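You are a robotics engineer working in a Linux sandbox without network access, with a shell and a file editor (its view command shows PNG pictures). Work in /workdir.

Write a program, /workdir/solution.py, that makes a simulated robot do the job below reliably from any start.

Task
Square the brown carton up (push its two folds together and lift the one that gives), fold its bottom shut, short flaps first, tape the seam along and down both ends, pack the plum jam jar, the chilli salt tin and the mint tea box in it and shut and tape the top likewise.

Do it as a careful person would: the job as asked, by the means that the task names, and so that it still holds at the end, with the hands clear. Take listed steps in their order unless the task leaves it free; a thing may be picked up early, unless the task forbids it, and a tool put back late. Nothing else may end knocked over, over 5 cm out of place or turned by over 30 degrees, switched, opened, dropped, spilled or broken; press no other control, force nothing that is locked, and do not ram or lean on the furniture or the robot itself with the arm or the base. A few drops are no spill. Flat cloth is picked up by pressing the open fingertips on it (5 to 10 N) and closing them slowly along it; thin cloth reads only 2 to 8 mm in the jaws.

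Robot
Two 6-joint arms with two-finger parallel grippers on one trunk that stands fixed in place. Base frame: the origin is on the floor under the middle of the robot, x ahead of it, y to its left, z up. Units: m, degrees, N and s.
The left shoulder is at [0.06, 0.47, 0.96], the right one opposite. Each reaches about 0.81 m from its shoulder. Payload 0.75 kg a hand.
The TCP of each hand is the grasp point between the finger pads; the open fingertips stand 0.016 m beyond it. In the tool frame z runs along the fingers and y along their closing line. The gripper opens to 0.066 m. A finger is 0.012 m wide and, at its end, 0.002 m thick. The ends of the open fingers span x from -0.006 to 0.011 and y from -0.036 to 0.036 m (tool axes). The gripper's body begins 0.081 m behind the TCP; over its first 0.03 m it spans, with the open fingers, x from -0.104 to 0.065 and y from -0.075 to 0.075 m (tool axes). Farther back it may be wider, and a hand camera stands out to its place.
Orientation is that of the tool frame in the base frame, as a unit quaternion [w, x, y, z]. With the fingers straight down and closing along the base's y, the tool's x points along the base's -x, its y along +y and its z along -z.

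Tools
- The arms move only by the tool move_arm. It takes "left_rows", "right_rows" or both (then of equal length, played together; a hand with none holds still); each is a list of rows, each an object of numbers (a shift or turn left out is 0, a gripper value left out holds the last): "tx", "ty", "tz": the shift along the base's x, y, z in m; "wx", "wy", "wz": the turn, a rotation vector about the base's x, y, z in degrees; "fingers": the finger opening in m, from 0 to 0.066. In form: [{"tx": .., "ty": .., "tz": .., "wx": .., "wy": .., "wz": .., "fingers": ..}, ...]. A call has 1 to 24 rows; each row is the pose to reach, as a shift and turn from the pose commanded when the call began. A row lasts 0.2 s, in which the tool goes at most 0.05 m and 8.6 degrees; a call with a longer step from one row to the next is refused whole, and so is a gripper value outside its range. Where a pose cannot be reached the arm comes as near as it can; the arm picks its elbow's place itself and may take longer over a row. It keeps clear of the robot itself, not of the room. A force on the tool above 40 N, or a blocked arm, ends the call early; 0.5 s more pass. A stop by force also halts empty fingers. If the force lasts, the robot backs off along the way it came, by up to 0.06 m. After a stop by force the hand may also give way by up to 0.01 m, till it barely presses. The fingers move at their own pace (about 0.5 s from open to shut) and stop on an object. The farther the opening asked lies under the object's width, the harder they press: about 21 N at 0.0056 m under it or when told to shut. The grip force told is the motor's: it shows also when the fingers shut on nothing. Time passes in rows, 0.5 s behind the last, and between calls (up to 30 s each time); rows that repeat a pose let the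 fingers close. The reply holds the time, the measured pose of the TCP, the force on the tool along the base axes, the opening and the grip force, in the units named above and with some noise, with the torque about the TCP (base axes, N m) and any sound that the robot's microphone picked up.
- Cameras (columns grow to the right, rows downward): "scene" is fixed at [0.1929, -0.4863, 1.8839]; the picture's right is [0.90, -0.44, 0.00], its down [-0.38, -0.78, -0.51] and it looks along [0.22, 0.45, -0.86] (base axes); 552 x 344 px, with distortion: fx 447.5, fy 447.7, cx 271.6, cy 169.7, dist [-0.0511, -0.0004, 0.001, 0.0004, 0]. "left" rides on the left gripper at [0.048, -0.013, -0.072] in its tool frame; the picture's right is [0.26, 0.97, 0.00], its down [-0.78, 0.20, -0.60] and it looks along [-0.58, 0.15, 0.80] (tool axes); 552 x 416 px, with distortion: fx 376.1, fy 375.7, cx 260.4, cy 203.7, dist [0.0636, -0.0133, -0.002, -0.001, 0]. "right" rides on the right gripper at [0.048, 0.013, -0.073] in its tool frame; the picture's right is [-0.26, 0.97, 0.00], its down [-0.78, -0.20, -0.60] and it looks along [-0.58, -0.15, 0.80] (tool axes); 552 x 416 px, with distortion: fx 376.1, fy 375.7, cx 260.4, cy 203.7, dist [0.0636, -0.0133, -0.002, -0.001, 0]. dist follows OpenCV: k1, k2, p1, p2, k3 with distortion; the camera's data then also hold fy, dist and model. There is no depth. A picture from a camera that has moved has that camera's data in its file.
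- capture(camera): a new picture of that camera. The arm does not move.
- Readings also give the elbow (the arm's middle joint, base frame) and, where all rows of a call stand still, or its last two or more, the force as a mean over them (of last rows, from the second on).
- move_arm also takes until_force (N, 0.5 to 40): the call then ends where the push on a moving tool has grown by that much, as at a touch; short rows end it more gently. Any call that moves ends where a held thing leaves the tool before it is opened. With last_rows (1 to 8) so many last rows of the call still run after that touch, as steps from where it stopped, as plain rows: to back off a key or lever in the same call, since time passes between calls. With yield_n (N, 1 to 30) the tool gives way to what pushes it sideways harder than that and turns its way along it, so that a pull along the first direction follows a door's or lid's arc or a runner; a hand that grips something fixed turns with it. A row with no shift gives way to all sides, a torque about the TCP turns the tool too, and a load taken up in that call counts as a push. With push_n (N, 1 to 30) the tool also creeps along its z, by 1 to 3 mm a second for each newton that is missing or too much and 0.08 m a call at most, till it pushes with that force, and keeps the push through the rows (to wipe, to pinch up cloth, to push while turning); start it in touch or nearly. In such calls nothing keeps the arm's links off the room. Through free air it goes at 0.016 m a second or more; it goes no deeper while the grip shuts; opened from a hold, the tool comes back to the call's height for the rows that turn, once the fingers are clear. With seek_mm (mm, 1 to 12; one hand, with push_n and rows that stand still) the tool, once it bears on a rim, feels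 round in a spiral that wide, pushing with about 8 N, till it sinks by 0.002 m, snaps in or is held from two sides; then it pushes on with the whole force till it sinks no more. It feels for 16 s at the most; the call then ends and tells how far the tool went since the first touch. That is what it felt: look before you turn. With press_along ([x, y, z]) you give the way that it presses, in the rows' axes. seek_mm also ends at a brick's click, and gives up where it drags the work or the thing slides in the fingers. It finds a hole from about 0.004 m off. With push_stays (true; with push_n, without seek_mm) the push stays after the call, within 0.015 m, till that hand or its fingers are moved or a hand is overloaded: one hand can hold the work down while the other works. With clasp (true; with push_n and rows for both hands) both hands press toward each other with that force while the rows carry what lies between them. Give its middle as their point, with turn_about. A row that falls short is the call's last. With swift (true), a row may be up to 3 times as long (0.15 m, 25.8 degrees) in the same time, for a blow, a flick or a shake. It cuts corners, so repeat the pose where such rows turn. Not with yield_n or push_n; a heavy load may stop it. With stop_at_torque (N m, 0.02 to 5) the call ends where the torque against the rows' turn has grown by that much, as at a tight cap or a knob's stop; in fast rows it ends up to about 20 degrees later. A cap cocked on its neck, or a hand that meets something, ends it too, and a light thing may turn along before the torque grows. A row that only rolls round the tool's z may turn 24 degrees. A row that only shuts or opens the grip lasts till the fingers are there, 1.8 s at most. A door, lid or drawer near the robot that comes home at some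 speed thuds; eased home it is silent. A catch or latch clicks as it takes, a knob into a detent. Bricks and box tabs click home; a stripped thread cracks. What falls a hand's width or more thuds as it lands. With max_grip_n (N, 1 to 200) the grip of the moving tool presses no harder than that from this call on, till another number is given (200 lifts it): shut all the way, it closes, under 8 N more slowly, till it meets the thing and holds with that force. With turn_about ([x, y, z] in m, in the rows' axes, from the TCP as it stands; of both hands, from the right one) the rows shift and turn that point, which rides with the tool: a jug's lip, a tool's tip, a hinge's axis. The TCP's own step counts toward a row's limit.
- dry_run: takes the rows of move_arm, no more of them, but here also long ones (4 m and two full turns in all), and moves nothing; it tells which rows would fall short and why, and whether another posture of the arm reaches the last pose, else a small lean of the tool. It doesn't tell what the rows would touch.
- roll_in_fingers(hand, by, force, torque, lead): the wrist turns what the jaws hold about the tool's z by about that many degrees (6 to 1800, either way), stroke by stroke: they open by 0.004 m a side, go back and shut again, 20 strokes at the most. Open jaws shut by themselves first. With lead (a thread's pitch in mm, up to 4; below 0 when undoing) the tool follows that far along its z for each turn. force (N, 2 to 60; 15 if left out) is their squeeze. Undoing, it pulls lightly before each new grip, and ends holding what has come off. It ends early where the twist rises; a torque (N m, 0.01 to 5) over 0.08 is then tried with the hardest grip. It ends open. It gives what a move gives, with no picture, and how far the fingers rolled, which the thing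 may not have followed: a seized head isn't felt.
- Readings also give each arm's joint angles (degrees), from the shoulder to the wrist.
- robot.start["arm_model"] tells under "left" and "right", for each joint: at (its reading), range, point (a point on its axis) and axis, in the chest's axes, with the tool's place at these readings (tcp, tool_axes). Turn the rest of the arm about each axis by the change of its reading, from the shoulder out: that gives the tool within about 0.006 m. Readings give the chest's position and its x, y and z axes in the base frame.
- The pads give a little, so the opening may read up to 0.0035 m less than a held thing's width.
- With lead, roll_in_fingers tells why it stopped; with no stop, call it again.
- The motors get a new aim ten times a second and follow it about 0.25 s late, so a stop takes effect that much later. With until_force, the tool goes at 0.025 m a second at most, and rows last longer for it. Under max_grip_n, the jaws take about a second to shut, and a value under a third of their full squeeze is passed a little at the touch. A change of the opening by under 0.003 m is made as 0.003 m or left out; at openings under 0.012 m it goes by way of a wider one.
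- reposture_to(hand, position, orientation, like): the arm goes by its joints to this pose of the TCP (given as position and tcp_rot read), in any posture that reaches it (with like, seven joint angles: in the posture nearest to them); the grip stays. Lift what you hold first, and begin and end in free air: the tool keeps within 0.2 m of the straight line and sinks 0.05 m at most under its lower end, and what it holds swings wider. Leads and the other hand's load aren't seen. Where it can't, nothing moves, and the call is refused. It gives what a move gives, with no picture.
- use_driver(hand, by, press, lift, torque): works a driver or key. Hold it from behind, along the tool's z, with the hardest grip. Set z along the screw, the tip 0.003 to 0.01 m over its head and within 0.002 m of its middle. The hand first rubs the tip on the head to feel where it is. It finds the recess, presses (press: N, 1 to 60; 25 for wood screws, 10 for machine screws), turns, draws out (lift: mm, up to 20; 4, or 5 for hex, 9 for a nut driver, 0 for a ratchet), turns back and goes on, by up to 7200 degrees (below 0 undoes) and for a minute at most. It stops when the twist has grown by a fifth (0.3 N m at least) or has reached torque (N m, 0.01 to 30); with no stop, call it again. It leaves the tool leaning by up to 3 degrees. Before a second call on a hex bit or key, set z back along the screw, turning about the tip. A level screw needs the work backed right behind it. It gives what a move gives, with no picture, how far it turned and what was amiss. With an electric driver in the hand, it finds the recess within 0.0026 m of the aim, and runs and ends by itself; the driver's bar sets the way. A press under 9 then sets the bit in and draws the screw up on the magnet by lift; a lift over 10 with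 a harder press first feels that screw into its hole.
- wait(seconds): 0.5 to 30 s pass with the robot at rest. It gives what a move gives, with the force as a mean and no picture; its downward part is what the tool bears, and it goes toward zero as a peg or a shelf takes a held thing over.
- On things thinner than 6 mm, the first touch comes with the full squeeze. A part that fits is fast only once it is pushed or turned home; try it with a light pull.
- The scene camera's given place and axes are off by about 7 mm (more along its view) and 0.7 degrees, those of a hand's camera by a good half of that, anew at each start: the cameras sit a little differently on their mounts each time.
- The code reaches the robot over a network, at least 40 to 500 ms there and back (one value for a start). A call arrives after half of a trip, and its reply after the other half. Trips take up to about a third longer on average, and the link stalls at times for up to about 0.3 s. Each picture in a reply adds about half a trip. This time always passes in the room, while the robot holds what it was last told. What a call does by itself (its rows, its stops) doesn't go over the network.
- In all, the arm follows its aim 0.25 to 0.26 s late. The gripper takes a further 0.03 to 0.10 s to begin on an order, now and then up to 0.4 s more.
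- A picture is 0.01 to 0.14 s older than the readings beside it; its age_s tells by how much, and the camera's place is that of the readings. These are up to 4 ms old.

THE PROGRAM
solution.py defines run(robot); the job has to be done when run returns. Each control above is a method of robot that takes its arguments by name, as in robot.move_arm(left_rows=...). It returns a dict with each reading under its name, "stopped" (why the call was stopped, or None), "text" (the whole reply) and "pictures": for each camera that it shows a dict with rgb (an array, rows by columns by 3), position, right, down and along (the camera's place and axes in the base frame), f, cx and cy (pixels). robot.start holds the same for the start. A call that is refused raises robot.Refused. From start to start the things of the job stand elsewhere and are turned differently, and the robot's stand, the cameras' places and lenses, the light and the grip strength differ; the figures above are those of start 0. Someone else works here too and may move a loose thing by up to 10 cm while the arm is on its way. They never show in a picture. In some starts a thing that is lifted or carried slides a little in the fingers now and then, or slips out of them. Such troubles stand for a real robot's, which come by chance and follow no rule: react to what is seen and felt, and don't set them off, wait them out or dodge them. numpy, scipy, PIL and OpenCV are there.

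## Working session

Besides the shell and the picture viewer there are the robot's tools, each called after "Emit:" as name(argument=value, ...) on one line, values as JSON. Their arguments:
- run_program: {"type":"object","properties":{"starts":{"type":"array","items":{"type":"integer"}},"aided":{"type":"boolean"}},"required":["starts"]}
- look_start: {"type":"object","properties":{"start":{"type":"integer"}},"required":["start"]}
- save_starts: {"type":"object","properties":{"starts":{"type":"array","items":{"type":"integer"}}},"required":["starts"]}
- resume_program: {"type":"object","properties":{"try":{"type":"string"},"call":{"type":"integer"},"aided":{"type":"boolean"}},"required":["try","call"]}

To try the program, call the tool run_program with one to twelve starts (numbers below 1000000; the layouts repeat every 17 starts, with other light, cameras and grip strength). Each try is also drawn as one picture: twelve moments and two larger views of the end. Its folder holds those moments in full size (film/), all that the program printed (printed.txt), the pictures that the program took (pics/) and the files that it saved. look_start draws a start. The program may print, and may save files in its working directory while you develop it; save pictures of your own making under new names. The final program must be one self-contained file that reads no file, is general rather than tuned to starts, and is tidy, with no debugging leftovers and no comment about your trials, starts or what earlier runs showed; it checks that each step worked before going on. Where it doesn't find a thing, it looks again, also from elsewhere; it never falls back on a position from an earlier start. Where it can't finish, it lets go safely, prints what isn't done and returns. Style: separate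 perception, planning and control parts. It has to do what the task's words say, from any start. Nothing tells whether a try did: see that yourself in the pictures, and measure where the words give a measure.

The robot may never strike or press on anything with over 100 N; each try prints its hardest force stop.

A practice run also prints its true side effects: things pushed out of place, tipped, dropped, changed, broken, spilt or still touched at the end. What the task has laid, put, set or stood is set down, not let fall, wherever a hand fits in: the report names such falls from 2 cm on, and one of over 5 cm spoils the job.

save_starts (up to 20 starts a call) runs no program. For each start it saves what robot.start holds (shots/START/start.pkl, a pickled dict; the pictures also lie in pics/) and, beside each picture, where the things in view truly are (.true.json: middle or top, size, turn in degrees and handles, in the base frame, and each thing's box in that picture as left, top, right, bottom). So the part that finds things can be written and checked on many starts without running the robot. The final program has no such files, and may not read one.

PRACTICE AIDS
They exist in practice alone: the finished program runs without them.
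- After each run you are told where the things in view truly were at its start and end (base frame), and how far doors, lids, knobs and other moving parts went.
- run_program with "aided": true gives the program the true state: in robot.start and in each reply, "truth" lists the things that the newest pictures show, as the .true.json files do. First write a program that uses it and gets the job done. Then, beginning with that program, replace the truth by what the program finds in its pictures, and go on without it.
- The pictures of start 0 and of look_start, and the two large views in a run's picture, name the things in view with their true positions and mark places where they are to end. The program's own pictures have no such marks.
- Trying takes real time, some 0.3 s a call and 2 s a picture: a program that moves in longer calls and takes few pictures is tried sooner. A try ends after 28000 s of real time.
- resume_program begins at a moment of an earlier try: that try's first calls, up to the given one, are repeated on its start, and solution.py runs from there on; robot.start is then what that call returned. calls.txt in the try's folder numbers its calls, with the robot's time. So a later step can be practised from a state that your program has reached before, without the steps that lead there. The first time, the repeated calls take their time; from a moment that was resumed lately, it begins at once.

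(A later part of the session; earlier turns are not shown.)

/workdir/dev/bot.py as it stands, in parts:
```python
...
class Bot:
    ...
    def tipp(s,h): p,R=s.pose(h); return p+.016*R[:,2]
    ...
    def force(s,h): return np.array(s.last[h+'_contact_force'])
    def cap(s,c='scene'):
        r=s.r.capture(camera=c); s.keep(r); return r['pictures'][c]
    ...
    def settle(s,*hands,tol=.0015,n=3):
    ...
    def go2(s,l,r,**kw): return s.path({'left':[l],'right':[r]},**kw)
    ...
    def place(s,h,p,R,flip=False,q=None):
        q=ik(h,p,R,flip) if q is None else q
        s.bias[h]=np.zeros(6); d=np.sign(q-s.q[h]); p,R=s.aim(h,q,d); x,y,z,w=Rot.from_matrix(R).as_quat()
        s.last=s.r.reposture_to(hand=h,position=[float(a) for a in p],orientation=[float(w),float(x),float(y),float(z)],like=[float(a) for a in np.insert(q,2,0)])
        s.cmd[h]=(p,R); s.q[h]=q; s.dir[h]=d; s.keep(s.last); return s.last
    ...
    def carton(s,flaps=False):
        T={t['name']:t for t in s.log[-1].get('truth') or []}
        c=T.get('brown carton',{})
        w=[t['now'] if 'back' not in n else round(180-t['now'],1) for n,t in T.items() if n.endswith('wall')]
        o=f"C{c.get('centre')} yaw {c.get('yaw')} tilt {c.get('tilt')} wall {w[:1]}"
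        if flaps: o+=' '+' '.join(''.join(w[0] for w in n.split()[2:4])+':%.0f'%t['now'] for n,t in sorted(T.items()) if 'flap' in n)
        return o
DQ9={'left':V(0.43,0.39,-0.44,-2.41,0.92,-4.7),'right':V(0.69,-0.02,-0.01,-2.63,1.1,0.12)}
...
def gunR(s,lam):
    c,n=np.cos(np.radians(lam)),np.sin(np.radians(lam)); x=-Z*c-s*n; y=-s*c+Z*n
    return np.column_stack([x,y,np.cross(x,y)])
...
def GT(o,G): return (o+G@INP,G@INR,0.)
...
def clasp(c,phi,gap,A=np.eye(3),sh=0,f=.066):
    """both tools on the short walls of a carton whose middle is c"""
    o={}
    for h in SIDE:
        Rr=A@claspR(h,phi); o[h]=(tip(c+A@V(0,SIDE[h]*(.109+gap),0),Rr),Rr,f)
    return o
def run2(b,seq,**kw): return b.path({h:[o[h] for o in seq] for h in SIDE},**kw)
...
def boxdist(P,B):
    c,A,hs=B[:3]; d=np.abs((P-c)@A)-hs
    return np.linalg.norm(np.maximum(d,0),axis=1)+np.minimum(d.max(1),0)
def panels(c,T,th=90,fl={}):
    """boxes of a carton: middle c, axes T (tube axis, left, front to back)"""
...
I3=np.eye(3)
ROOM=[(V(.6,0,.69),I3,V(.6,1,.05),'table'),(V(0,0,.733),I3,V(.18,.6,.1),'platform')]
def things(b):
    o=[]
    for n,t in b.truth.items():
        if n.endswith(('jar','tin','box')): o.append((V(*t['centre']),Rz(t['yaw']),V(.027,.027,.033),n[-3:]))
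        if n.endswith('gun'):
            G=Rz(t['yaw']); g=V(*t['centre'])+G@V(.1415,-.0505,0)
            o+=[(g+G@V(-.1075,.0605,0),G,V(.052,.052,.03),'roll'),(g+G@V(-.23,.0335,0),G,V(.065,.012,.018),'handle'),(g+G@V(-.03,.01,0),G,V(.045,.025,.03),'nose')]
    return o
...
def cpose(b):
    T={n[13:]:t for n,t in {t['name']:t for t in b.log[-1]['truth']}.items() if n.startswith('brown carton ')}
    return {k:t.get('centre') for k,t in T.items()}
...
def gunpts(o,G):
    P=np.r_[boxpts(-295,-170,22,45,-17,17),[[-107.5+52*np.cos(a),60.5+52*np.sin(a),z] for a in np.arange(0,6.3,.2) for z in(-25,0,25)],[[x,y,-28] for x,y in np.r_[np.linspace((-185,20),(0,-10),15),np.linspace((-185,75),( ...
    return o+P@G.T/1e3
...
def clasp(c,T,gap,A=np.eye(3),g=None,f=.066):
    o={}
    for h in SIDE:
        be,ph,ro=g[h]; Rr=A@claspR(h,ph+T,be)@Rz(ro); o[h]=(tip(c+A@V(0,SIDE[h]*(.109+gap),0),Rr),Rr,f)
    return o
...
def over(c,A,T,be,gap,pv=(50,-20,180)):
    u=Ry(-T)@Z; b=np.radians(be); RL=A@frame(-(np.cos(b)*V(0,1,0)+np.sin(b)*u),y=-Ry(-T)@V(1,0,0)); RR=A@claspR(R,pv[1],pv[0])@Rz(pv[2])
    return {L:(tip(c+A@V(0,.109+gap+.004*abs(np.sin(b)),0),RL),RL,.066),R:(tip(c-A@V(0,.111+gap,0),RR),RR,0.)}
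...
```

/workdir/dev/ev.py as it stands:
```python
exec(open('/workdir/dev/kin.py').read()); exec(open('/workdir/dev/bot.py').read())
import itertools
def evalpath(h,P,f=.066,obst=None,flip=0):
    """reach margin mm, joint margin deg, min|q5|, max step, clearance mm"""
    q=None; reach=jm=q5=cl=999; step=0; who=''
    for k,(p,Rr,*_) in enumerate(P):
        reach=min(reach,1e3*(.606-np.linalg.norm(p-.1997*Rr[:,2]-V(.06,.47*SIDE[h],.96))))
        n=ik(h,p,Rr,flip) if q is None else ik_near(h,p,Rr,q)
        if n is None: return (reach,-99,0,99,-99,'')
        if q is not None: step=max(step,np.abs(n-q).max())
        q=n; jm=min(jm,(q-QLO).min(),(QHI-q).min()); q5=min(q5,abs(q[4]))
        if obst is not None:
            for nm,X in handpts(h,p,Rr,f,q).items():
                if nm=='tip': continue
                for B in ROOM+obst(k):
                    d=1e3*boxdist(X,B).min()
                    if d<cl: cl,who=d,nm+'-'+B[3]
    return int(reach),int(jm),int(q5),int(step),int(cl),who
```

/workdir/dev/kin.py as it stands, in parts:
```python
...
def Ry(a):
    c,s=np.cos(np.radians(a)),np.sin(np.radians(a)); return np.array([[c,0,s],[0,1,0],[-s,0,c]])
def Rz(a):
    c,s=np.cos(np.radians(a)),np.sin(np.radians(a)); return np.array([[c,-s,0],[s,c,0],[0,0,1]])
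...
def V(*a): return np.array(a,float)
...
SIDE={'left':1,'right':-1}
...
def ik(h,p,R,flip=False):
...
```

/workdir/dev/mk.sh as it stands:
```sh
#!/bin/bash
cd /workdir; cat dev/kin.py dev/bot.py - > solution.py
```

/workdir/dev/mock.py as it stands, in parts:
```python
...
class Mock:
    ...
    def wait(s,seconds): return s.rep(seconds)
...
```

```bash
cd /workdir; dev/mk.sh <<'EOF'
@guarded
def run(robot,S):
    b=S['b']=Bot(robot,DQ9,'048_start9'); b.f={L:.066,R:0}
    c=V(.3725,.034,.849); A=Rz(-45)
    def tell(t):
        b.cap(); T=cpose(b); print(t,'%.0f'%b.last['t'],[(np.round(b.tipp(h),3),np.round(A.T@b.force(h))[1],T.get(h+' wall')) for h in SIDE])
    F=lambda A,n=6:{h:-n*SIDE[h]*A[:,1] for h in SIDE}
    for n in (5,10,16):
        run2(b,[over(c,A,0,38,.002)],F=F(A,n)); 
        run2(b,[over(c+.02*Z,A,0,38,.002)],F=F(A,n),speed=.007); tell('up n%d'%n)
        run2(b,[over(c,A,0,38,.002)],F=F(A,n),speed=.01)
    run2(b,[over(c,A,0,38,.012)]); b.wait(5); tell('open')
    for be in (38,20,5):
        run2(b,[over(c,A,0,be,.012)]); run2(b,[over(c,A,0,be,.002)],F=F(A,5),speed=.005); 
        run2(b,[over(c+.02*Z,A,0,be,.002)],F=F(A,5),speed=.007); tell('up be%d'%be)
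        run2(b,[over(c,A,0,be,.002)],F=F(A,5),speed=.01)
EOF
python3 dev/mock.py 9 048
```

```text
['solution.py", line 178, in run', 'solution.py", line 333, in run', 'olution.py", line 206, in run2', 'olution.py", line 107, in path'] <run_path>.Unreach: left [0.4672 0.1287 0.8518] [ 20.3094  71.7254  39.9217  70.711  108.5603  62.9779]
mock done, t=372
```

Emit:
resume_program(try="048_start9", call=199, aided=true)

```text
start 9: the program ran to its end; ended at 382 s after 25 calls; force stops 0; side effects: carton right is still touched; carton left is still touched; picture: runs/049_start9/film.png
truly, at the start (base frame, m): brown carton middle [0.415, 0.07, 0.742], turned -90.0 degrees; plum jam jar middle [0.583, -0.303, 0.775], turned 97.0 degrees; brown carton inside top [0.372, 0.07, 0.818], turned -90.0 degrees; chilli salt tin middle [0.494, -0.313, 0.77], turned 97.0 degrees; mint tea box middle [0.404, -0.324, 0.777], turned 97.0 degrees; brown carton left bottom flap middle [0.332, 0.1, 0.748], turned to 0.0 degrees (shut 90.0, open 0.0); brown carton front bottom flap middle [0.328, 0.07, 0.742], turned to 0.0 degrees (shut 90.0, open 0.0); brown carton left wall middle [0.415, 0.1, 0.748], turned to 2.0 degrees (shut 90.0, open 0.0); pantry tray middle [0.494, -0.313, 0.746], turned 97.0 degrees; brown carton right wall middle [0.414, -0.11, 0.744], turned to 2.0 degrees (shut 90.0, open 0.0); brown carton left top flap middle [0.497, 0.1, 0.748], turned to 0.0 degrees (shut 90.0, open 0.0); brown carton front top flap middle [0.501, 0.07, 0.742], turned to 0.0 degrees (shut 90.0, open 0.0); brown carton back wall middle [0.414, -0.08, 0.751], turned to 178.0 degrees (shut 90.0, open 0.0); brown carton back bottom flap middle [0.328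, -0.08, 0.751], turned to 0.0 degrees (shut 90.0, open 0.0); brown carton back top flap middle [0.501, -0.08, 0.751], turned to 0.0 degrees (shut 90.0, open 0.0); red tape gun middle [0.456, 0.35, 0.769], turned 0.0 degrees
truly, at the end (base frame, m): brown carton middle [0.321, 0.089, 0.864], turned -133.0 degrees; plum jam jar middle [0.583, -0.303, 0.775], turned 97.0 degrees; brown carton inside top [0.378, 0.037, 0.906], turned -133.0 degrees; chilli salt tin middle [0.494, -0.313, 0.77], turned 97.0 degrees; mint tea box middle [0.404, -0.324, 0.777], turned 97.0 degrees; brown carton right wall middle [0.303, -0.045, 0.864], turned to 87.5 degrees (shut 90.0, open 0.0); brown carton left wall middle [0.448, 0.113, 0.864], turned to 87.5 degrees (shut 90.0, open 0.0); brown carton right bottom flap middle [0.33, -0.017, 0.907], turned to 92.0 degrees (shut 90.0, open 0.0); brown carton left bottom flap middle [0.421, 0.086, 0.908], turned to 90.0 degrees (shut 90.0, open 0.0); brown carton left top flap middle [0.448, 0.113, 0.782], turned to 0.0 degrees (shut 90.0, open 0.0); brown carton right top flap middle [0.303, -0.044, 0.782], turned to -0.0 degrees (shut 90.0, open 0.0); brown carton front bottom flap middle [0.349, 0.063, 0.912], turned to 90.3 degrees (shut 90.0, open 0.0); brown carton back bottom flap middle [0.402, 0.006, 0.912], turned to 90.2 degrees (shut 90.0, open 0.0); brown carton back wall middle [0.43, -0.02, 0.864], turned to 92.5 degrees (shut 90.0, open 0.0); brown carton front top flap middle [0.321, 0.088, 0.778], turned to 1.0 degrees (shut 90.0, open 0.0); red tape gun middle [0.455, 0.348, 0.769], turned 0.0 degrees
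truly, parts that move: brown carton left bottom flap turns from 90 (shut) to 0 (open) degrees: 0 at the start, 0 to 90.5 on the way, 90 at the end; brown carton front bottom flap turns from 90 (shut) to 0 (open) degrees: 0 at the start, 0 to 90.4 on the way, 90.3 at the end; brown carton left wall turns from 90 (shut) to 0 (open) degrees: 2 at the start, 2 to 87.5 on the way, 87.5 at the end; brown carton right wall turns from 90 (shut) to 0 (open) degrees: 2 at the start, 2 to 87.5 on the way, 87.5 at the end; brown carton left top flap turns from 90 (shut) to 0 (open) degrees: 0 at the start, 0 to 0 on the way, 0 at the end; brown carton front top flap turns from 90 (shut) to 0 (open) degrees: 0 at the start, 0 to 1.1 on the way, 1 at the end; brown carton back wall turns from 90 (shut) to 0 (open) degrees: 178 at the start, 92.5 to 178 on the way, 92.5 at the end; brown carton back bottom flap turns from 90 (shut) to 0 (open) degrees: 0 at the start, 0 to 90.3 on the way, 90.2 at the end
up n5 349 [(array([0.455, 0.117, 0.871]), np.float64(7.0), [0.445, 0.113, 0.864]), (array([ 0.291, -0.046,  0.87 ]), np.float64(-6.0), [0.301, -0.045, 0.864])]
up n10 353 [(array([0.455, 0.117, 0.873]), np.float64(10.0), [0.445, 0.114, 0.865]), (array([ 0.291, -0.045,  0.869]), np.float64(-11.0), [0.302, -0.044, 0.864])]
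up n16 358 [(array([0.456, 0.117, 0.877]), np.float64(17.0), [0.445, 0.115, 0.871]), (array([ 0.291, -0.043,  0.87 ]), np.float64(-16.0), [0.303, -0.044, 0.864])]
open 368 [(array([0.458, 0.119, 0.852]), np.float64(-2.0), [0.445, 0.109, 0.864]), (array([ 0.287, -0.054,  0.851]), np.float64(2.0), [0.299, -0.047, 0.864])]
up be38 373 [(array([0.455, 0.116, 0.871]), np.float64(6.0), [0.445, 0.112, 0.864]), (array([ 0.291, -0.047,  0.869]), np.float64(-7.0), [0.301, -0.046, 0.864])]
up be20 379 [(array([0.453, 0.115, 0.871]), np.float64(9.0), [0.446, 0.111, 0.864]), (array([ 0.291, -0.046,  0.868]), np.float64(-6.0), [0.302, -0.046, 0.864])]
['solution.py", line 178, in run', 'solution.py", line 333, in run', 'olution.py", line 206, in run2', 'olution.py", line 107, in path'] <run_path>.Unreach: left [0.4672 0.1287 0.8518] [ 20.3094  71.7254  39.9217  70.711  108.5603  62.9779]
```

```bash
cd /workdir; dev/mk.sh <<'EOF'
@guarded
def run(robot,S):
    b=S['b']=Bot(robot,DQ9,'048_start9'); b.f={L:.066,R:0}
    c=V(.3725,.033,.858); A=Rz(-45); b.obst=things(b)
    def tell(t):
        b.cap(); T=cpose(b); print(t,[(float(np.round(b.tipp(h),3)[2]),int((A.T@b.force(h))[1]),T.get(h+' wall',[0]*3)[2]) for h in SIDE])
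    F=lambda A,n=6:{h:-n*SIDE[h]*A[:,1] for h in SIDE}
    def P(z,gap,g):
        return clasp(c+z*Z,0,gap,A,g,0.)
    run2(b,[P(0,.015,{L:(38,0,0),R:(50,-20,180)})])
    for g in ({L:(38,-20,0),R:(50,-20,180)},{L:(38,-20,-45),R:(45,-20,135)},{L:(45,-20,-90),R:(45,-20,90)},{L:(30,-30,-90),R:(30,-20,90)},{L:(15,-50,-60),R:(15,-20,90)},{L:(15,-70,0),R:(10,-20,150)}):
        run2(b,[P(0,.012,g)]); run2(b,[P(0,.002,g)],F=F(A),speed=.005)
        run2(b,[P(.015,.002,g)],F=F(A),speed=.007); tell(str(g))
        run2(b,[P(0,.002,g)],F=F(A),speed=.01); run2(b,[P(0,.012,g)])
EOF
python3 dev/mock.py 9 048
```

```text
['solution.py", line 178, in run', 'solution.py", line 331, in run', 'olution.py", line 206, in run2', 'olution.py", line 107, in path'] <run_path>.Unreach: right [ 0.2762 -0.0578  0.8686] [  76.6531   19.1042  118.7738   99.1903  -35.7636 -179.607 ]
mock done, t=360
```

```bash
cd /workdir; sed -i 's/R:(45,-20,135)/R:(45,-20,225)/; s/R:(45,-20,90)/R:(45,-20,270)/; s/R:(30,-20,90)/R:(30,-20,270)/; s/R:(15,-20,90)/R:(15,-20,270)/; s/R:(10,-20,150)/R:(10,-20,200)/' solution.py; python3 dev/mock.py 9 048
```

```text
MOCK: t=371 line 331 close r-rail-platform:1
MOCK: t=377 line 331 close r-cam-platform:-13 r-mount-platform:0
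MOCK: t=380 line 331 close r-cam-platform:-1 r-mount-platform:1
MOCK: t=381 line 332 close r-cam-platform:2
MOCK: t=382 line 333 close r-cam-platform:2 r-mount-platform:3
MOCK: t=383 line 333 close r-cam-platform:-5 r-mount-platform:0
mock done, t=383
```

```bash
cd /workdir; sed -i 's/R:(15,-20,270)/R:(22,-20,270)/; s/R:(10,-20,200)/R:(12,-20,360)/' solution.py; python3 dev/mock.py 9 048
```

```text
MOCK: t=371 line 331 close r-rail-platform:0
MOCK: t=376 line 333 close r-rail-platform:4
MOCK: t=377 line 331 close r-rail-platform:-15 r-bump-platform:-20
MOCK: body on platform right [ 0.288 -0.063  0.88 ]
MOCK: body on platform right [ 0.288 -0.063  0.88 ]
MOCK: body on platform right [ 0.288 -0.063  0.879]
MOCK: body on platform right [ 0.288 -0.063  0.879]
MOCK: body on platform right [ 0.288 -0.063  0.879]
MOCK: body on platform right [ 0.287 -0.063  0.879]
MOCK: body on platform right [ 0.286 -0.062  0.879]
MOCK: body on platform right [ 0.286 -0.061  0.88 ]
MOCK: t=380 line 331 close r-rail-platform:-2 r-bump-platform:-19
MOCK: t=381 line 332 close r-rail-platform:3 r-bump-platform:-14
MOCK: t=382 line 333 close r-bump-platform:-14 r-rail-platform:-2
MOCK: t=383 line 333 close r-rail-platform:-2 r-bump-platform:-20
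mock done, t=384
```

```bash
cd /workdir; sed -i 's/R:(12,-20,360)/R:(22,-20,225)/; s/c=V(.3725,.033,.858)/c=V(.3725,.033,.878)/' solution.py; python3 dev/mock.py 9 048
```

```text
mock done, t=384
```

Emit:
resume_program(try="048_start9", call=199, aided=true)

```text
start 9: the program ran to its end; ended at 399 s after 37 calls; force stops 0; side effects: none; picture: runs/050_start9/film.png
truly, at the start (base frame, m): brown carton middle [0.415, 0.07, 0.742], turned -90.0 degrees; plum jam jar middle [0.583, -0.303, 0.775], turned 97.0 degrees; brown carton inside top [0.372, 0.07, 0.818], turned -90.0 degrees; chilli salt tin middle [0.494, -0.313, 0.77], turned 97.0 degrees; mint tea box middle [0.404, -0.324, 0.777], turned 97.0 degrees; brown carton left bottom flap middle [0.332, 0.1, 0.748], turned to 0.0 degrees (shut 90.0, open 0.0); brown carton front bottom flap middle [0.328, 0.07, 0.742], turned to 0.0 degrees (shut 90.0, open 0.0); brown carton left wall middle [0.415, 0.1, 0.748], turned to 2.0 degrees (shut 90.0, open 0.0); pantry tray middle [0.494, -0.313, 0.746], turned 97.0 degrees; brown carton right wall middle [0.414, -0.11, 0.744], turned to 2.0 degrees (shut 90.0, open 0.0); brown carton left top flap middle [0.497, 0.1, 0.748], turned to 0.0 degrees (shut 90.0, open 0.0); brown carton front top flap middle [0.501, 0.07, 0.742], turned to 0.0 degrees (shut 90.0, open 0.0); brown carton back wall middle [0.414, -0.08, 0.751], turned to 178.0 degrees (shut 90.0, open 0.0); brown carton back bottom flap middle [0.328, -0.08, 0.751], turned to 0.0 degrees (shut 90.0, open 0.0); brown carton back top flap middle [0.501, -0.08, 0.751], turned to 0.0 degrees (shut 90.0, open 0.0); red tape gun middle [0.456, 0.35, 0.769], turned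 0.0 degrees
truly, at the end (base frame, m): brown carton middle [0.321, 0.081, 0.864], turned -131.0 degrees; plum jam jar middle [0.583, -0.303, 0.775], turned 97.0 degrees; brown carton inside top [0.379, 0.031, 0.906], turned -131.0 degrees; chilli salt tin middle [0.494, -0.313, 0.77], turned 97.0 degrees; mint tea box middle [0.404, -0.324, 0.777], turned 97.0 degrees; brown carton left wall middle [0.447, 0.11, 0.864], turned to 87.5 degrees (shut 90.0, open 0.0); brown carton right wall middle [0.307, -0.052, 0.864], turned to 87.5 degrees (shut 90.0, open 0.0); brown carton left bottom flap middle [0.421, 0.082, 0.908], turned to 89.9 degrees (shut 90.0, open 0.0); brown carton right bottom flap middle [0.333, -0.024, 0.907], turned to 91.9 degrees (shut 90.0, open 0.0); brown carton left top flap middle [0.447, 0.11, 0.782], turned to 0.0 degrees (shut 90.0, open 0.0); brown carton right top flap middle [0.307, -0.052, 0.782], turned to -0.0 degrees (shut 90.0, open 0.0); brown carton front bottom flap middle [0.35, 0.056, 0.912], turned to 90.2 degrees (shut 90.0, open 0.0); brown carton back bottom flap middle [0.404, 0.001, 0.912], turned to 90.2 degrees (shut 90.0, open 0.0); brown carton back wall middle [0.433, -0.024, 0.864], turned to 92.5 degrees (shut 90.0, open 0.0); red tape gun middle [0.455, 0.348, 0.769], turned 0.0 degrees; leaflet middle [0.805, 0.05, 0.873], turned -90.0 degrees
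truly, parts that move: brown carton left bottom flap turns from 90 (shut) to 0 (open) degrees: 0 at the start, 0 to 90.3 on the way, 89.9 at the end; brown carton front bottom flap turns from 90 (shut) to 0 (open) degrees: 0 at the start, 0 to 90.3 on the way, 90.2 at the end; brown carton left wall turns from 90 (shut) to 0 (open) degrees: 2 at the start, 2 to 87.5 on the way, 87.5 at the end; brown carton right wall turns from 90 (shut) to 0 (open) degrees: 2 at the start, 2 to 87.5 on the way, 87.5 at the end; brown carton left top flap turns from 90 (shut) to 0 (open) degrees: 0 at the start, 0 to 0 on the way, 0 at the end; brown carton front top flap turns from 90 (shut) to 0 (open) degrees: 0 at the start, 0 to 1.1 on the way, 1 at the end; brown carton back wall turns from 90 (shut) to 0 (open) degrees: 178 at the start, 92.5 to 178 on the way, 92.5 at the end; brown carton back bottom flap turns from 90 (shut) to 0 (open) degrees: 0 at the start, 0 to 90.3 on the way, 90.2 at the end
{'left': (38, -20, 0), 'right': (50, -20, 180)} [(0.895, 8, 0.864), (0.892, -9, 0.864)]
{'left': (38, -20, -45), 'right': (45, -20, 225)} [(0.895, 9, 0.864), (0.892, -9, 0.864)]
{'left': (45, -20, -90), 'right': (45, -20, 270)} [(0.895, 7, 0.879), (0.892, -7, 0.878)]
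{'left': (30, -30, -90), 'right': (30, -20, 270)} [(0.895, 7, 0.864), (0.894, -7, 0.864)]
{'left': (15, -50, -60), 'right': (22, -20, 270)} [(0.894, 8, 0.878), (0.894, -7, 0.863)]
{'left': (15, -70, 0), 'right': (22, -20, 225)} [(0.894, 9, 0.878), (0.893, -8, 0.864)]
```

```bash
cd /workdir; dev/mk.sh <<'EOF'
@guarded
def run(robot,S):
    b=S['b']=Bot(robot,DQ9,'032_start9'); b.f={L:0,R:0}
    c=V(.474,.0655,.865); A=Rz(-2); b.obst=things(b)
    F=lambda A,n=5:{h:-n*SIDE[h]*A[:,1] for h in SIDE}
    b.go2((V(.29,.14,.89),None,0),(V(.34,-.10,.95),None,0)); b.go2((V(.29,.24,.97),None,0),(V(.34,-.12,.97),None,0))
    for name,ph,ro,fg,bs in (('g180',0,{L:180,R:180},0,(0,6,12,18,25,35)),('g180 open',0,{L:180,R:180},.066,(0,6,12,18)),('g90',-50,{L:-90,R:90},0,(0,8,15,22,30,36,42,48,54,60)),('g0',-100,{L:0,R:0},0,(6,12,18,25))):
        P=lambda z,gap,be:clasp(c+z*Z,0,gap,A,{h:(be,ph,ro[h]) for h in SIDE},fg)
        o=P(.07,.03,bs[0])
        if name!='g180 open':
            for h in SIDE:
                qs=[ik(h,*o[h][:2],fl) for fl in (0,1)]; b.place(h,*o[h][:2],q=min(qs,key=lambda q:max(abs(q[3]),abs(q[5]))))
        run2(b,[o,P(0,.014,bs[0])]); b.settle(L,R); out=[]
        for be in bs:
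            run2(b,[P(0,.012,be)]); run2(b,[P(0,.002,be)],F=F(A),speed=.005)
            run2(b,[P(.015,.002,be)],F=F(A),speed=.007); b.cap(); T=cpose(b)
            out.append('%d:%s'%(be,'/'.join('%.0f'%(1e3*(T[h+' wall'][2]-.819)) if T.get(h+' wall') else '?' for h in SIDE)))
            run2(b,[P(-.002,.002,be)],F=F(A),speed=.01); run2(b,[P(0,.012,be)])
        run2(b,[P(.07,.03,be)]); print(name,*out,b.carton())
EOF
python3 dev/mock.py 9 032 ; grep -n " 36 \|^36 " runs/032_start9/calls.txt
```

```text
MOCK: t=134 line 332 close l-bump-roll:-12 l-bump-handle:-7 l-rail-nose:1 l-mount-roll:3
MOCK: t=138 line 334 close l-rail-nose:1 l-bump-roll:-12 l-bump-handle:-6 l-mount-roll:3
MOCK: t=138 line 334 close l-rail-nose:1 l-bump-roll:-12 l-bump-handle:-7 l-mount-roll:3
MOCK: t=139 line 335 close l-bump-roll:-8 l-bump-handle:-7
MOCK: t=140 line 337 close l-bump-roll:-13 l-bump-handle:-7 l-rail-nose:-1
MOCK: t=141 line 337 close l-rail-nose:1 l-bump-roll:-12 l-bump-handle:-6 l-mount-roll:3
MOCK: t=142 line 334 close l-bump-roll:-5 l-bump-handle:-11
MOCK: t=143 line 334 close l-bump-handle:-11
MOCK: t=144 line 335 close l-bump-handle:-11
MOCK: t=145 line 337 close l-bump-handle:-11
MOCK: t=146 line 337 close l-bump-roll:4 l-bump-handle:-10
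MOCK: t=147 line 334 close l-bump-handle:-10
MOCK: t=147 line 334 close l-bump-handle:-5
MOCK: t=149 line 335 close l-bump-handle:-0
MOCK: t=150 line 337 close l-bump-handle:-6
MOCK: t=151 line 337 close l-bump-handle:-7
MOCK: t=151 line 334 close l-bump-handle:3
MOCK: t=154 line 337 close l-bump-handle:4
MOCK: t=155 line 337 close l-bump-handle:3
MOCK: jump right [  43.   26.  110.   -6.  -22. -144.] [  46.   26.  108.   20.  -17. -168.]
['solution.py", line 178, in run', 'solution.py", line 334, in run', 'olution.py", line 206, in run2', 'olution.py", line 107, in path'] <run_path>.Unreach: right [ 0.4589 -0.0631  0.8739] [  49.851    28.1945  106.4959   51.5547  -15.7703 -199.3252]
mock done, t=178
36:36 72.1 s capture
```

```bash
cd /workdir; python3 - <<'EOF'
s=open('solution.py').read()
s=s.replace("('g180',0,","('g180',{L:0,R:0},").replace("('g180 open',0,","('g180 open',{L:0,R:0},").replace("('g90',-50,{L:-90,R:90}","('g90',{L:-50,R:10},{L:90,R:90}").replace("('g0',-100,","('g0',{L:-80,R:60},").replace("(be,ph,ro[h])","(be,ph[h],ro[h])")
open('solution.py','w').write(s)
EOF
python3 dev/mock.py 9 032 | cut -c1-150 | tail
```

```text
MOCK: t=138 line 334 close l-rail-nose:1
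MOCK: t=138 line 334 close l-rail-nose:1
MOCK: t=140 line 337 close l-rail-nose:-1
MOCK: t=141 line 337 close l-rail-nose:1
MOCK: t=187 line 332 close l-rail-roll:2
MOCK: t=190 line 334 close l-rail-roll:4
MOCK: t=194 line 337 close l-rail-roll:4
MOCK: t=195 line 334 close l-rail-roll:3
MOCK: t=199 line 337 close l-rail-roll:3
mock done, t=209
```

Emit:
resume_program(try="032_start9", call=36, aided=true)

```text
start 9: the program ran to its end; ended at 292 s after 165 calls; force stops 0; side effects: none; picture: runs/051_start9/film.png
truly, at the start (base frame, m): brown carton middle [0.415, 0.07, 0.742], turned -90.0 degrees; plum jam jar middle [0.583, -0.303, 0.775], turned 97.0 degrees; brown carton inside top [0.372, 0.07, 0.818], turned -90.0 degrees; chilli salt tin middle [0.494, -0.313, 0.77], turned 97.0 degrees; mint tea box middle [0.404, -0.324, 0.777], turned 97.0 degrees; brown carton left bottom flap middle [0.332, 0.1, 0.748], turned to 0.0 degrees (shut 90.0, open 0.0); brown carton front bottom flap middle [0.328, 0.07, 0.742], turned to 0.0 degrees (shut 90.0, open 0.0); brown carton left wall middle [0.415, 0.1, 0.748], turned to 2.0 degrees (shut 90.0, open 0.0); pantry tray middle [0.494, -0.313, 0.746], turned 97.0 degrees; brown carton right wall middle [0.414, -0.11, 0.744], turned to 2.0 degrees (shut 90.0, open 0.0); brown carton left top flap middle [0.497, 0.1, 0.748], turned to 0.0 degrees (shut 90.0, open 0.0); brown carton front top flap middle [0.501, 0.07, 0.742], turned to 0.0 degrees (shut 90.0, open 0.0); brown carton back wall middle [0.414, -0.08, 0.751], turned to 178.0 degrees (shut 90.0, open 0.0); brown carton back bottom flap middle [0.328, -0.08, 0.751], turned to 0.0 degrees (shut 90.0, open 0.0); brown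 carton back top flap middle [0.501, -0.08, 0.751], turned to 0.0 degrees (shut 90.0, open 0.0); red tape gun middle [0.456, 0.35, 0.769], turned 0.0 degrees
truly, at the end (base frame, m): brown carton middle [0.584, 0.084, 0.742], turned -89.0 degrees; plum jam jar middle [0.583, -0.303, 0.775], turned 97.0 degrees; brown carton inside top [0.542, 0.083, 0.818], turned -89.0 degrees; chilli salt tin middle [0.494, -0.313, 0.77], turned 97.0 degrees; mint tea box middle [0.404, -0.324, 0.777], turned 97.0 degrees; brown carton left bottom flap middle [0.501, 0.178, 0.818], turned to 1.3 degrees (shut 90.0, open 0.0); brown carton right bottom flap middle [0.503, -0.034, 0.818], turned to 1.2 degrees (shut 90.0, open 0.0); brown carton back bottom flap middle [0.498, 0.062, 0.894], turned to 0.0 degrees (shut 90.0, open 0.0); brown carton left wall middle [0.583, 0.18, 0.818], turned to 81.8 degrees (shut 90.0, open 0.0); brown carton right wall middle [0.585, -0.033, 0.818], turned to 81.8 degrees (shut 90.0, open 0.0); brown carton back wall middle [0.584, 0.063, 0.894], turned to 98.2 degrees (shut 90.0, open 0.0); red tape gun middle [0.456, 0.35, 0.769], turned 0.0 degrees; brown carton left top flap middle [0.665, 0.181, 0.818], turned to 0.0 degrees (shut 90.0, open 0.0); brown carton right top flap middle [0.668, -0.033, 0.817], turned to -0.0 degrees (shut 90.0, open 0.0); brown carton front bottom flap middle [0.498, 0.083, 0.742], turned to 0.4 degrees (shut 90.0, open 0.0); brown carton back top flap middle [0.671, 0.064, 0.894], turned to 0.0 degrees (shut 90.0, open 0.0)
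truly, parts that move: brown carton left bottom flap turns from 90 (shut) to 0 (open) degrees: 0 at the start, 0 to 9.2 on the way, 1.3 at the end; brown carton front bottom flap turns from 90 (shut) to 0 (open) degrees: 0 at the start, 0 to 0.5 on the way, 0.4 at the end; brown carton left wall turns from 90 (shut) to 0 (open) degrees: 2 at the start, 2 to 135 on the way, 81.8 at the end; brown carton right wall turns from 90 (shut) to 0 (open) degrees: 2 at the start, 2 to 135 on the way, 81.8 at the end; brown carton left top flap turns from 90 (shut) to 0 (open) degrees: 0 at the start, 0 to 0 on the way, 0 at the end; brown carton front top flap turns from 90 (shut) to 0 (open) degrees: 0 at the start, 0 to 0 on the way, 0 at the end; brown carton back wall turns from 90 (shut) to 0 (open) degrees: 178 at the start, 45 to 178 on the way, 98.2 at the end; brown carton back bottom flap turns from 90 (shut) to 0 (open) degrees: 0 at the start, 0 to 0 on the way, 0 at the end
g180 0:13/9 6:13/9 12:14/12 18:0/0 25:0/0 35:0/0 C[0.491, 0.071, 0.742] yaw -91.0 tilt 0 wall [86.5]
g180 open 0:14/12 6:14/12 12:14/12 18:0/-1 C[0.507, 0.072, 0.742] yaw -92.0 tilt 0 wall [85.8]
g90 0:13/10 8:10/9 15:9/8 22:11/4 30:0/0 36:0/-1 42:2/4 48:2/3 54:0/6 60:4/5 C[0.587, 0.081, 0.742] yaw -90.0 tilt 0 wall [82.4]
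g0 6:8/5 12:7/4 18:7/4 25:8/4 C[0.584, 0.084, 0.742] yaw -89.0 tilt 0 wall [81.8]
```

```bash
cd /workdir; cat >> dev/bot.py <<'EOF'
def flipseq(c0,pv,y0=-45,y1=-25,ce=V(.375,.02,0),ye=-45,cm=V(.37,.01,0)):
    A,B,E=Rz(y0),Rz(y1),Rz(ye); a=V(c0[0],c0[1],0)
    S=[(a+.97*Z,A,0,30,.035),(a+.85*Z,A,0,30,.016),(a+.85*Z,A,0,30,.001),((a+cm)/2+.85*Z,Rz((y0+y1)/2),0,24,.001),(cm+.85*Z,B,0,10,.001),(cm+.875*Z,B,0,8,.001)]
    S+=[(cm+z*Z,B,T,be,.001) for T,be,z in ((20,5,.895),(45,0,.9),(90,0,.9),(135,0,.89),(160,-3,.875),(180,-6,.845),(180,-11,.8075))]
    S+=[(cm+.8075*Z,B,180,-30,.001),((cm+ce)/2+.8075*Z,Rz((y1+ye)/2),180,-35,.001),(ce+.8075*Z,E,180,-35,.001),(ce+.81*Z,E,180,-35,.014),(ce+.87*Z,E,180,-35,.025),(ce+.94*Z,E,180,-35,.035)]
    return [(over(*s,pv),s) for s in S]
EOF
cat > tmp/s1.py <<'EOF'
exec(open('/workdir/dev/ev.py').read())
ENV=[(V(.435,.42,.77),I3,V(.245,.13,.03),'gun'),(V(.455,-.27,.776),I3,V(.235,.08,.036),'items')]
shut=dict(lb=90,rb=90,fb=90,bb=90); c=V(.3715,.031,0)
Q=flipseq(c,(48,0,90)); O=[panels(s[0]+s[1]@Ry(-s[2])@V(0,0,.015),s[1]@Ry(90-s[2]),fl=shut)+ENV for o,s in Q]; O[0]=O[1]; O[-1]=O[-2]=O[-3]
print(evalpath(L,[o[L] for o,s in Q],obst=lambda k:O[k]))
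res=[]
for be in (46,50):
    for ph in range(-60,61,10):
      for ro in (90,270):
        for fl in (0,1):
          P=[o[R] for o,s in flipseq(c,(be,ph,ro))]; r=evalpath(R,P,flip=fl)
          if r[0]>10 and r[1]>5 and r[2]>10 and r[3]<70:
            r=evalpath(R,P,f=0,obst=lambda k:O[k],flip=fl); res.append((min(r[0]/2,r[1],r[2],r[4]*2),be,ph,ro,fl,r))
res.sort(reverse=True); [print(r) for r in res[:8]]
EOF
time python3 tmp/s1.py
```

```text
(10, 5, 70, 45, 6, 'bump-gun')
(-2, 50, -20, 270, 1, (221, 43, 12, 30, -1, 'rail-platform'))
(-2, 50, -20, 90, 0, (221, 43, 12, 30, -1, 'rail-platform'))
(-8, 50, -30, 270, 1, (213, 40, 23, 24, -4, 'rail-platform'))
(-14, 46, -30, 270, 1, (227, 40, 21, 26, -7, 'rail-platform'))
(-20, 50, 40, 90, 1, (234, 39, 26, 50, -10, 'cam-items'))
(-20, 50, -40, 270, 1, (202, 36, 33, 21, -10, 'rail-platform'))
(-24, 46, 40, 90, 1, (248, 39, 21, 50, -12, 'cam-items'))
(-26, 46, -40, 270, 1, (215, 36, 31, 23, -13, 'rail-platform'))
real	0m2.508s
user	0m2.398s
sys	0m0.091s
```

```bash
cd /workdir; for r in 042 044 045; do echo "=== $r"; awk '/^@guarded/{f=1} f' runs/${r}_start9/solution.py; done; cat runs/044_start9/printed.txt runs/045_start9/printed.txt | cut -c1-210
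```

```text
=== 042
@guarded
def run(robot,S):
    b=S['b']=Bot(robot,DQ9,'037_start9'); b.f={L:0,R:0}
    c=V(.357,.027,.9145); A=Rz(-47.3); W=lambda *a:c+A@V(*a); s=A[:,1]
    b.obst=panels(c-.0505*Z,A@Ry(90),fl=dict(lb=90,rb=90,fb=53,bb=50))+things(b)
    RH=A@Ry(62)@DOWN; bar=lambda n,l,z,f=.04:(W(n,l,z)-RH@V(-.003,0,.016),RH,f)
    b.go2((b.goal(L)[0]+A@V(-.06,0,.05),None,0),(b.goal(R)[0]+A@V(.05,0,.05),None,0))
    b.go(L,V(.30,.33,1.0),DOWN); b.obst=b.obst[:12]; pickgun(b,False); inhand(b); b.cap(L)
    b.go(R,*bar(-.025,.03,.07)); b.settle(R); b.obst=panels(c-.0505*Z,A@Ry(90),fl=dict(lb=90,rb=90,fb=90,bb=90))
    b.go(R,*bar(-.02,.03,0),speed=.01,F={R:-9*Z})
    def G(pts,**k): gunpath(b,[(W(0,l,z),lam) for l,z,lam in pts],s,**k)
    def tell(t): b.cap(); print(t,b.last['t'],gunstate(b,c,A),flaps(b),b.truth['brown carton']['centre'])
    b.by(L,V(-.04,0,.12)); jgo(b,L,*GT(W(-.05,-.15,.06),gunR(s,0))); G([(-.15,.02,0),(-.14,-.045,0)]); b.settle(L); inhand(b); b.cap(L); tell('before')
    for f in (3,5,7,9,12): G([(-.1205,-.045,0)],speed=.005,F={L:f*s}); tell('wall%d'%f)
    G([(-.1205,-.005,0)],speed=.008,F={L:12*s}); tell('edge')
=== 044
@guarded
def run(robot,S):
    b=S['b']=Bot(robot,DQ9,'042_start9'); b.f={L:0,R:.04}
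    c=V(.3725,.0315,.9145); A=Rz(-45); W=lambda *a:c+A@V(*a); s=A[:,1]
    RH=A@Ry(62)@DOWN; bar=lambda n,l,z,f=.04:(W(n,l,z)-RH@V(-.003,0,.016),RH,f)
    b.obst=panels(c-.0505*Z,A@Ry(90),fl=dict(lb=90,rb=90,fb=90,bb=90))
    def G(pts,**k): gunpath(b,[(W(0,l,z),lam) for l,z,lam in pts],s,**k)
    def tell(t): b.cap(); print(t,b.last['t'],gunstate(b,c,A),flaps(b),b.truth['brown carton']['centre'])
    G([(-.1205,.012,0)],speed=.005,F={L:3*s}); tell('corner')
    G([(-.115,.022,0),(-.100,.022,0)],speed=.005); tell('over')
    G([(-.100,.012,0)],speed=.005,F={L:-8*Z}); tell('down')
    G([(-.08,.012,0)],speed=.006,F={L:-10*Z}); tell('top')
    G([(-.045,.012,0)],speed=.006,F={L:-10*Z}); tell('top')
    b.by(R,V(0,0,.01)); b.by(R,V(0,-.03,.05),speed=.012); tell('free')
    b.by(R,V(.0,-.14,0)); b.cap(R)
    G([(.0,.012,8)],speed=.008,F={L:-10*Z}); tell('top')
    G([(.05,.012,20)],speed=.008,F={L:-10*Z}); tell('top')
    G([(.095,.012,35)],speed=.008,F={L:-10*Z}); tell('top')
    b.go(R,*bar(-.02,-.05,.05)); b.cap(R); b.go(R,*bar(-.02,-.05,0),speed=.01,F={R:-12*Z}); tell('hold')
    G([(.105,.012,40)],speed=.005,F={L:-10*Z}); tell('end')
    G([(.11,.016,45)],speed=.005); G([(.127,.012,52),(.127,-.008,60)],speed=.005,turn=3); tell('over')
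    G([(.1205,-.008,60)],speed=.005,F={L:-7*s}); tell('press')
    G([(.1205,-.05,60)],speed=.008,F={L:-7*s}); tell('wall')
    for l in (.15,.18,.21):
        G([(l,-.05,60)],speed=.008); tell('away')
=== 045
@guarded
def run(robot,S):
    b=S['b']=Bot(robot,DQ9,'044_start9'); b.f={L:0,R:.04}
    c=V(.3725,.0315,.9145); A=Rz(-45); W=lambda *a:c+A@V(*a); s=A[:,1]
    b.obst=panels(c-.0505*Z,A@Ry(90),fl=dict(lb=90,rb=90,fb=90,bb=90))
    def G(pts,**k): gunpath(b,[(W(0,l,z),lam) for l,z,lam in pts],s,**k)
    def tell(t): b.cap(); print(t,b.last['t'],gunstate(b,c,A),'read',rollerread(b,c,A),b.truth['brown carton']['centre'])
    G([(.128,.012,45)],speed=.005,F={L:-8*Z}); tell('end')
    G([(.138,.004,52),(.138,-.010,62)],speed=.005,turn=3); tell('over'); b.settle(L); tell('settled')
    G([(.1205,-.010,62)],speed=.005,F={L:-5*s}); tell('press')
    G([(.1205,-.052,62)],speed=.006,F={L:-5*s}); tell('wall')
    G([(.15,-.052,62)],speed=.008)
    for k in range(1,6): G([(.15+k*.01,-.052+k*.018,62-4*k)],speed=.008); tell('away')
    b.obst=[]; b.by(L,V(-.04,.04,.04))
    b.by(R,V(0,0,.05)); b.by(R,V(0,-.15,0),f=.066)
    putgun(b,(.456,.35,.769),0)
    b.place(L,*view(L,W(0,.107,-.02),V(-.25,-.6,-.65),.25)); b.cap(L)
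    b.place(R,*view(R,W(0,-.107,-.01),V(.35,.7,-.6),.24)); b.cap(R)
corner 213.1 roller [-112.   14.] n 5/3 lean 0 F [-5.  4. -8.] w 22.0 b:87 f:90 l:90 r:92 [0.32, 0.088, 0.864]
over 215.9 roller [-106.   19.] n 1/1 lean 1 F [ 7. -4. -1.] w 22.0 b:87 f:90 l:90 r:92 [0.32, 0.088, 0.864]
down 218.1 roller [-103.   11.] n -2/-1 lean 0 F [ 5. -3.  5.] w 21.8 b:90 f:90 l:90 r:92 [0.32, 0.088, 0.864]
top 220.5 roller [-88.  11.] n -5/-4 lean 0 F [ 5. -3.  6.] w 21.8 b:90 f:90 l:90 r:92 [0.32, 0.088, 0.864]
   ! 223.3 ['heard: rip']
top 223.3 roller [-53.  11.] n -4/-4 lean 0 F [ 3. -3.  6.] w 21.8 b:90 f:90 l:90 r:92 [0.32, 0.088, 0.864]
free 227.3 roller [-54.  11.] n -4/-4 lean 1 F [ 4. -3.  6.] w 21.8 b:90 f:90 l:90 r:92 [0.32, 0.088, 0.864]
   ! 233.3 ['heard: rip, rip']
top 233.3 roller [-10.  11.] n -4/-2 lean 9 F [ 3. -2.  6.] w 21.8 b:90 f:90 r:92 [0.32, 0.088, 0.864]
   ! 237.3 ['heard: rip']
top 237.3 roller [32. 11.] n -2/0 lean 23 F [-3. -1.  5.] w 22.0 b:90 f:90 l:90 r:92 [0.32, 0.088, 0.864]
   ! 241.5 ['heard: rip, rip']
top 241.5 roller [79. 11.] n -1/1 lean 38 F [-3. -3.  1.] w 22.0 b:90 f:90 l:90 r:92 [0.32, 0.088, 0.864]
hold 246.5 roller [78. 11.] n -1/1 lean 38 F [-3. -2.  0.] w 22.0 b:90 f:90 l:90 r:92 [0.32, 0.088, 0.864]
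end 249.3 roller [88. 12.] n -0/1 lean 43 F [-4. -3.  0.] w 22.0 b:90 f:90 l:90 r:92 [0.32, 0.088, 0.864]
over 256.4 roller [115.   5.] n 4/2 lean 62 F [-4. -3. -5.] w 21.8 b:90 f:90 l:90 r:92 [0.32, 0.088, 0.864]
   ! 258.4 ['heard: rip']
press 258.4 roller [114.   6.] n 3/3 lean 60 F [ 5.  9. -2.] w 22.0 b:90 f:90 l:90 r:92 [0.32, 0.088, 0.864]
wall 261.2 roller [116.   2.] n 3/5 lean 66 F [ 2. 12. 10.] w 22.1 b:90 f:90 l:90 r:92 [0.316, 0.091, 0.864]
away 263.6 roller [147. -36.] n 0/8 lean 61 F [-5. -5. -4.] w 22.0 b:90 f:90 l:90 r:92 [0.318, 0.09, 0.864]
away 266.0 roller [175. -37.] n -1/8 lean 60 F [-5. -6. -5.] w 22.0 b:90 f:90 l:90 r:92 [0.318, 0.09, 0.864]
   ! 268.4 ['heard: snap']
away 268.4 roller [205. -37.] n -1/8 lean 60 F [-5. -7. -4.] w 22.0 b:90 f:90 l:90 r:92 [0.318, 0.09, 0.864]
   ! 251.9 ['heard: rip']
end 251.9 roller [126.  -2.] n -1/0 lean 44 F [-4. -2. -6.] w 21.8 read [ -8. 129.  -1.] [0.32, 0.088, 0.864]
over 257.1 roller [129.   6.] n 6/4 lean 63 F [-4. -3. -4.] w 21.8 read [  5. 134.   5.] [0.32, 0.088, 0.864]
settled 260.0 roller [133. -11.] n 3/2 lean 62 F [ 5.  4. -4.] w 21.8 read [ -1. 137. -10.] [0.32, 0.088, 0.864]
   ! 262.4 ['heard: rip']
press 262.4 roller [119. -19.] n 1/1 lean 60 F [ 5.  8. -4.] w 22.1 read [ -4. 118. -12.] [0.319, 0.087, 0.864]
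wall 265.4 roller [120. -60.] n 0/1 lean 59 F [ 1.  4. -3.] w 22.3 read [ -5. 117. -51.] [0.319, 0.087, 0.864]
away 269.5 roller [162. -45.] n 2/1 lean 56 F [ 1.  0. -5.] w 22.3 read [ -3. 160. -37.] [0.319, 0.087, 0.864]
away 271.9 roller [175. -25.] n 3/1 lean 51 F [ 2.  3. -5.] w 22.3 read [ -2. 171. -19.] [0.319, 0.087, 0.864]
away 274.3 roller [187. -11.] n 2/2 lean 46 F [ 3.  4. -5.] w 22.3 read [ -2. 181.  -2.] [0.319, 0.087, 0.864]
away 276.7 roller [197.   9.] n 2/1 lean 43 F [ 0. -1. -7.] w 22.3 read [ -2. 192.  16.] [0.319, 0.087, 0.864]
   ! 279.3 ['heard: snap']
away 279.3 roller [209.  29.] n 2/1 lean 39 F [-6. -5. -8.] w 22.3 read [ -2. 203.  37.] [0.319, 0.087, 0.864]
gun {'name': 'red tape gun', 'centre': [0.455, 0.348, 0.769], 'size': [0.307, 0.125, 0.058], 'yaw': 0.0, 'tilt': 0, 'foot_top_z': [0.74, 0.798], 'handles': [[0.361, 0.332, 0.769]]}
gun {'name': 'red tape gun', 'centre': [0.455, 0.348, 0.769], 'size': [0.307, 0.125, 0.058], 'yaw': 0.0, 'tilt': 0, 'foot_top_z': [0.74, 0.798], 'handles': [[0.361, 0.332, 0.769]]}
```

```bash
cd /workdir; cat > tmp/s1.py <<'EOF'
exec(open('/workdir/dev/ev.py').read())
PT=[(-.15,.06,0),(-.14,-.045,0),(-.1205,-.045,0),(-.1205,.012,0),(-.10,.022,0),(-.045,.012,0),(0,.012,8),(.05,.012,20),(.095,.012,35),(.128,.012,45),(.138,-.01,62),(.1205,-.052,62),(.15,-.052,62),(.21,.04,42)]
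for top in (.9145,.841):
  print(top)
  for yaw in (-55,-45,-35,-25,-15,0):
    A=Rz(yaw); out=[]
    for c in ((.37,.03),(.37,.0),(.40,.03),(.40,.07),(.37,.07)):
        c=V(*c,top); G=[(c+A@V(0,l,z),gunR(A[:,1],la)) for l,z,la in PT]; P=[GT(*g) for g in G]
        r=max((evalpath(L,P,flip=fl) for fl in (0,1)),key=lambda r:r[1]); cl=min(boxdist(gunpts(*g),B).min() for g in G for B in ROOM)
        out.append('%4d %3d %3d %3d|'%(*r[:3],cl*1e3))
    print('%4d'%yaw,*out)
EOF
time python3 tmp/s1.py
```

```text
0.9145
 -55  -13 -99   0  86|   -2 -99   0  86|  -19 -99   0  98|  -12 -99   0  98|   -9 -99   0  86|
 -45   -9 -99   0  95|  -33 -99   0  95|  -14 -99   0 106|  -13 -99   0 106|   12  26  55  95|
 -35  -40 -99   0 104|  -64 -99   0 104|  -46 -99   0 113|  -14 -99   0 113|   -8 -99   0 104|
 -25  -71 -99   0 113|  -96 -99   0 113|  -77 -99   0 113|  -45 -99   0 113|  -38 -99   0 113|
 -15 -100 -99   0 113| -125 -99   0 113| -107 -99   0 113|  -75 -99   0 113|  -68 -99   0 113|
   0 -142 -99   0 113| -167 -99   0 113| -150 -99   0 113| -117 -99   0 113| -109 -99   0 113|
0.841
 -55   -1 -99   0  19|   -6 -99   0  19|  -31 -99   0  32|  -26 -99   0  32|   -2 -99   0  19|
 -45   31  20  43  27|    5  19  45  27|   13  12  45  40|   15  13  42  40|   43  20  41  27|
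 -35   -1 -99   0  40|  -27 -99   0  40|   -7 -99   0  40|   25  28  41  40|   32  33  39  40|
 -25  -34 -99   0  40|  -60 -99   0  40|  -40 -99   0  40|   -6 -99   0  40|    0  10  34  40|
 -15  -65 -99   0  40|  -91 -99   0  40|  -72 -99   0  40|  -38 -99   0  40|  -31 -99   0  40|
   0 -108 -99   0  40| -135 -99   0  40| -117 -99   0  40|  -83 -99   0  40|  -74 -99   0  40|
real	0m1.117s
user	0m1.275s
sys	0m0.037s
```

```bash
cd /workdir; cat >> dev/bot.py <<'EOF'
def flipseq(c0,pv,y0=-45,y1=-35,ce=V(.375,.04,0),ye=-40,cm=V(.37,.03,0),pe=None):
    A,B,E=Rz(y0),Rz(y1),Rz(ye); a=V(c0[0],c0[1],0); pe=pe or pv
    S=[(a+.97*Z,A,0,25,.03,pv),(a+.85*Z,A,0,14,.014,pv),(a+.85*Z,A,0,12,.001,pv),(a+.875*Z,A,0,10,.001,pv)]
    S+=[(cm+z*Z,B,T,be,.001,pv) for T,be,z in ((20,5,.895),(45,0,.9),(70,0,.9),(90,0,.9),(112,0,.895),(135,0,.89),(160,-3,.88),(180,-6,.85))]
    S+=[(ce+.825*Z,E,180,-10,.001,pe),(ce+.806*Z,E,180,-12,.001,pe),(ce+.808*Z,E,180,-20,.012,pe),(ce+.87*Z,E,180,-25,.025,pe),(ce+.94*Z,E,180,-30,.035,pe)]
    return [(over(*s),s) for s in S]
EOF
cat > tmp/s1.py <<'EOF'
exec(open('/workdir/dev/ev.py').read())
ENV=[(V(.435,.45,.77),I3,V(.245,.13,.03),'gun'),(V(.455,-.27,.776),I3,V(.235,.08,.036),'items')]
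shut=dict(lb=90,rb=90,fb=90,bb=90); c=V(.36,.055,0)
Q=flipseq(c,(48,0,90)); O=[panels(s[0]+s[1]@Ry(-s[2])@V(0,0,.015),s[1]@Ry(90-s[2]),fl=shut)+ENV for o,s in Q]; O[0]=O[1]; O[-1]=O[-2]=O[-3]
print(evalpath(L,[o[L] for o,s in Q],obst=lambda k:O[k]))
res=[]
for be,b1 in ((47,50),(47,56),(50,56)):
    for ph in range(-40,61,10):
      for ro in (90,270):
        for fl in (0,1):
          P=[o[R] for o,s in flipseq(c,(be,ph,ro),pe=(b1,ph,ro))]; r=evalpath(R,P,flip=fl)
          if r[0]>10 and r[1]>5 and r[2]>10 and r[3]<70:
            r=evalpath(R,P,f=0,obst=lambda k:O[k],flip=fl); res.append((min(r[0]/2,r[1],r[2],r[4]*2),be,b1,ph,ro,fl,r))
res.sort(reverse=True); [print(r) for r in res[:8]]
EOF
time python3 tmp/s1.py
```

```text
(30, 1, 96, 25, 16, 'bump-table')
(14, 47, 50, -10, 270, 1, (219, 39, 14, 32, 10, 'finger-r'))
(14, 47, 50, -10, 90, 0, (219, 45, 14, 32, 10, 'finger-r'))
(12, 47, 56, -10, 270, 1, (219, 27, 14, 41, 6, 'rail-rt'))
(12, 47, 56, -10, 90, 0, (219, 45, 14, 41, 6, 'rail-rt'))
(12, 47, 50, -20, 270, 1, (209, 43, 24, 25, 6, 'rail-rt'))
(10, 50, 56, -10, 270, 1, (209, 27, 14, 27, 5, 'rail-rt'))
(10, 50, 56, -10, 90, 0, (209, 45, 14, 27, 5, 'rail-rt'))
(8, 50, 56, 60, 90, 1, (233, 32, 40, 27, 4, 'mount-items'))
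real	0m3.379s
user	0m3.520s
sys	0m0.030s
```

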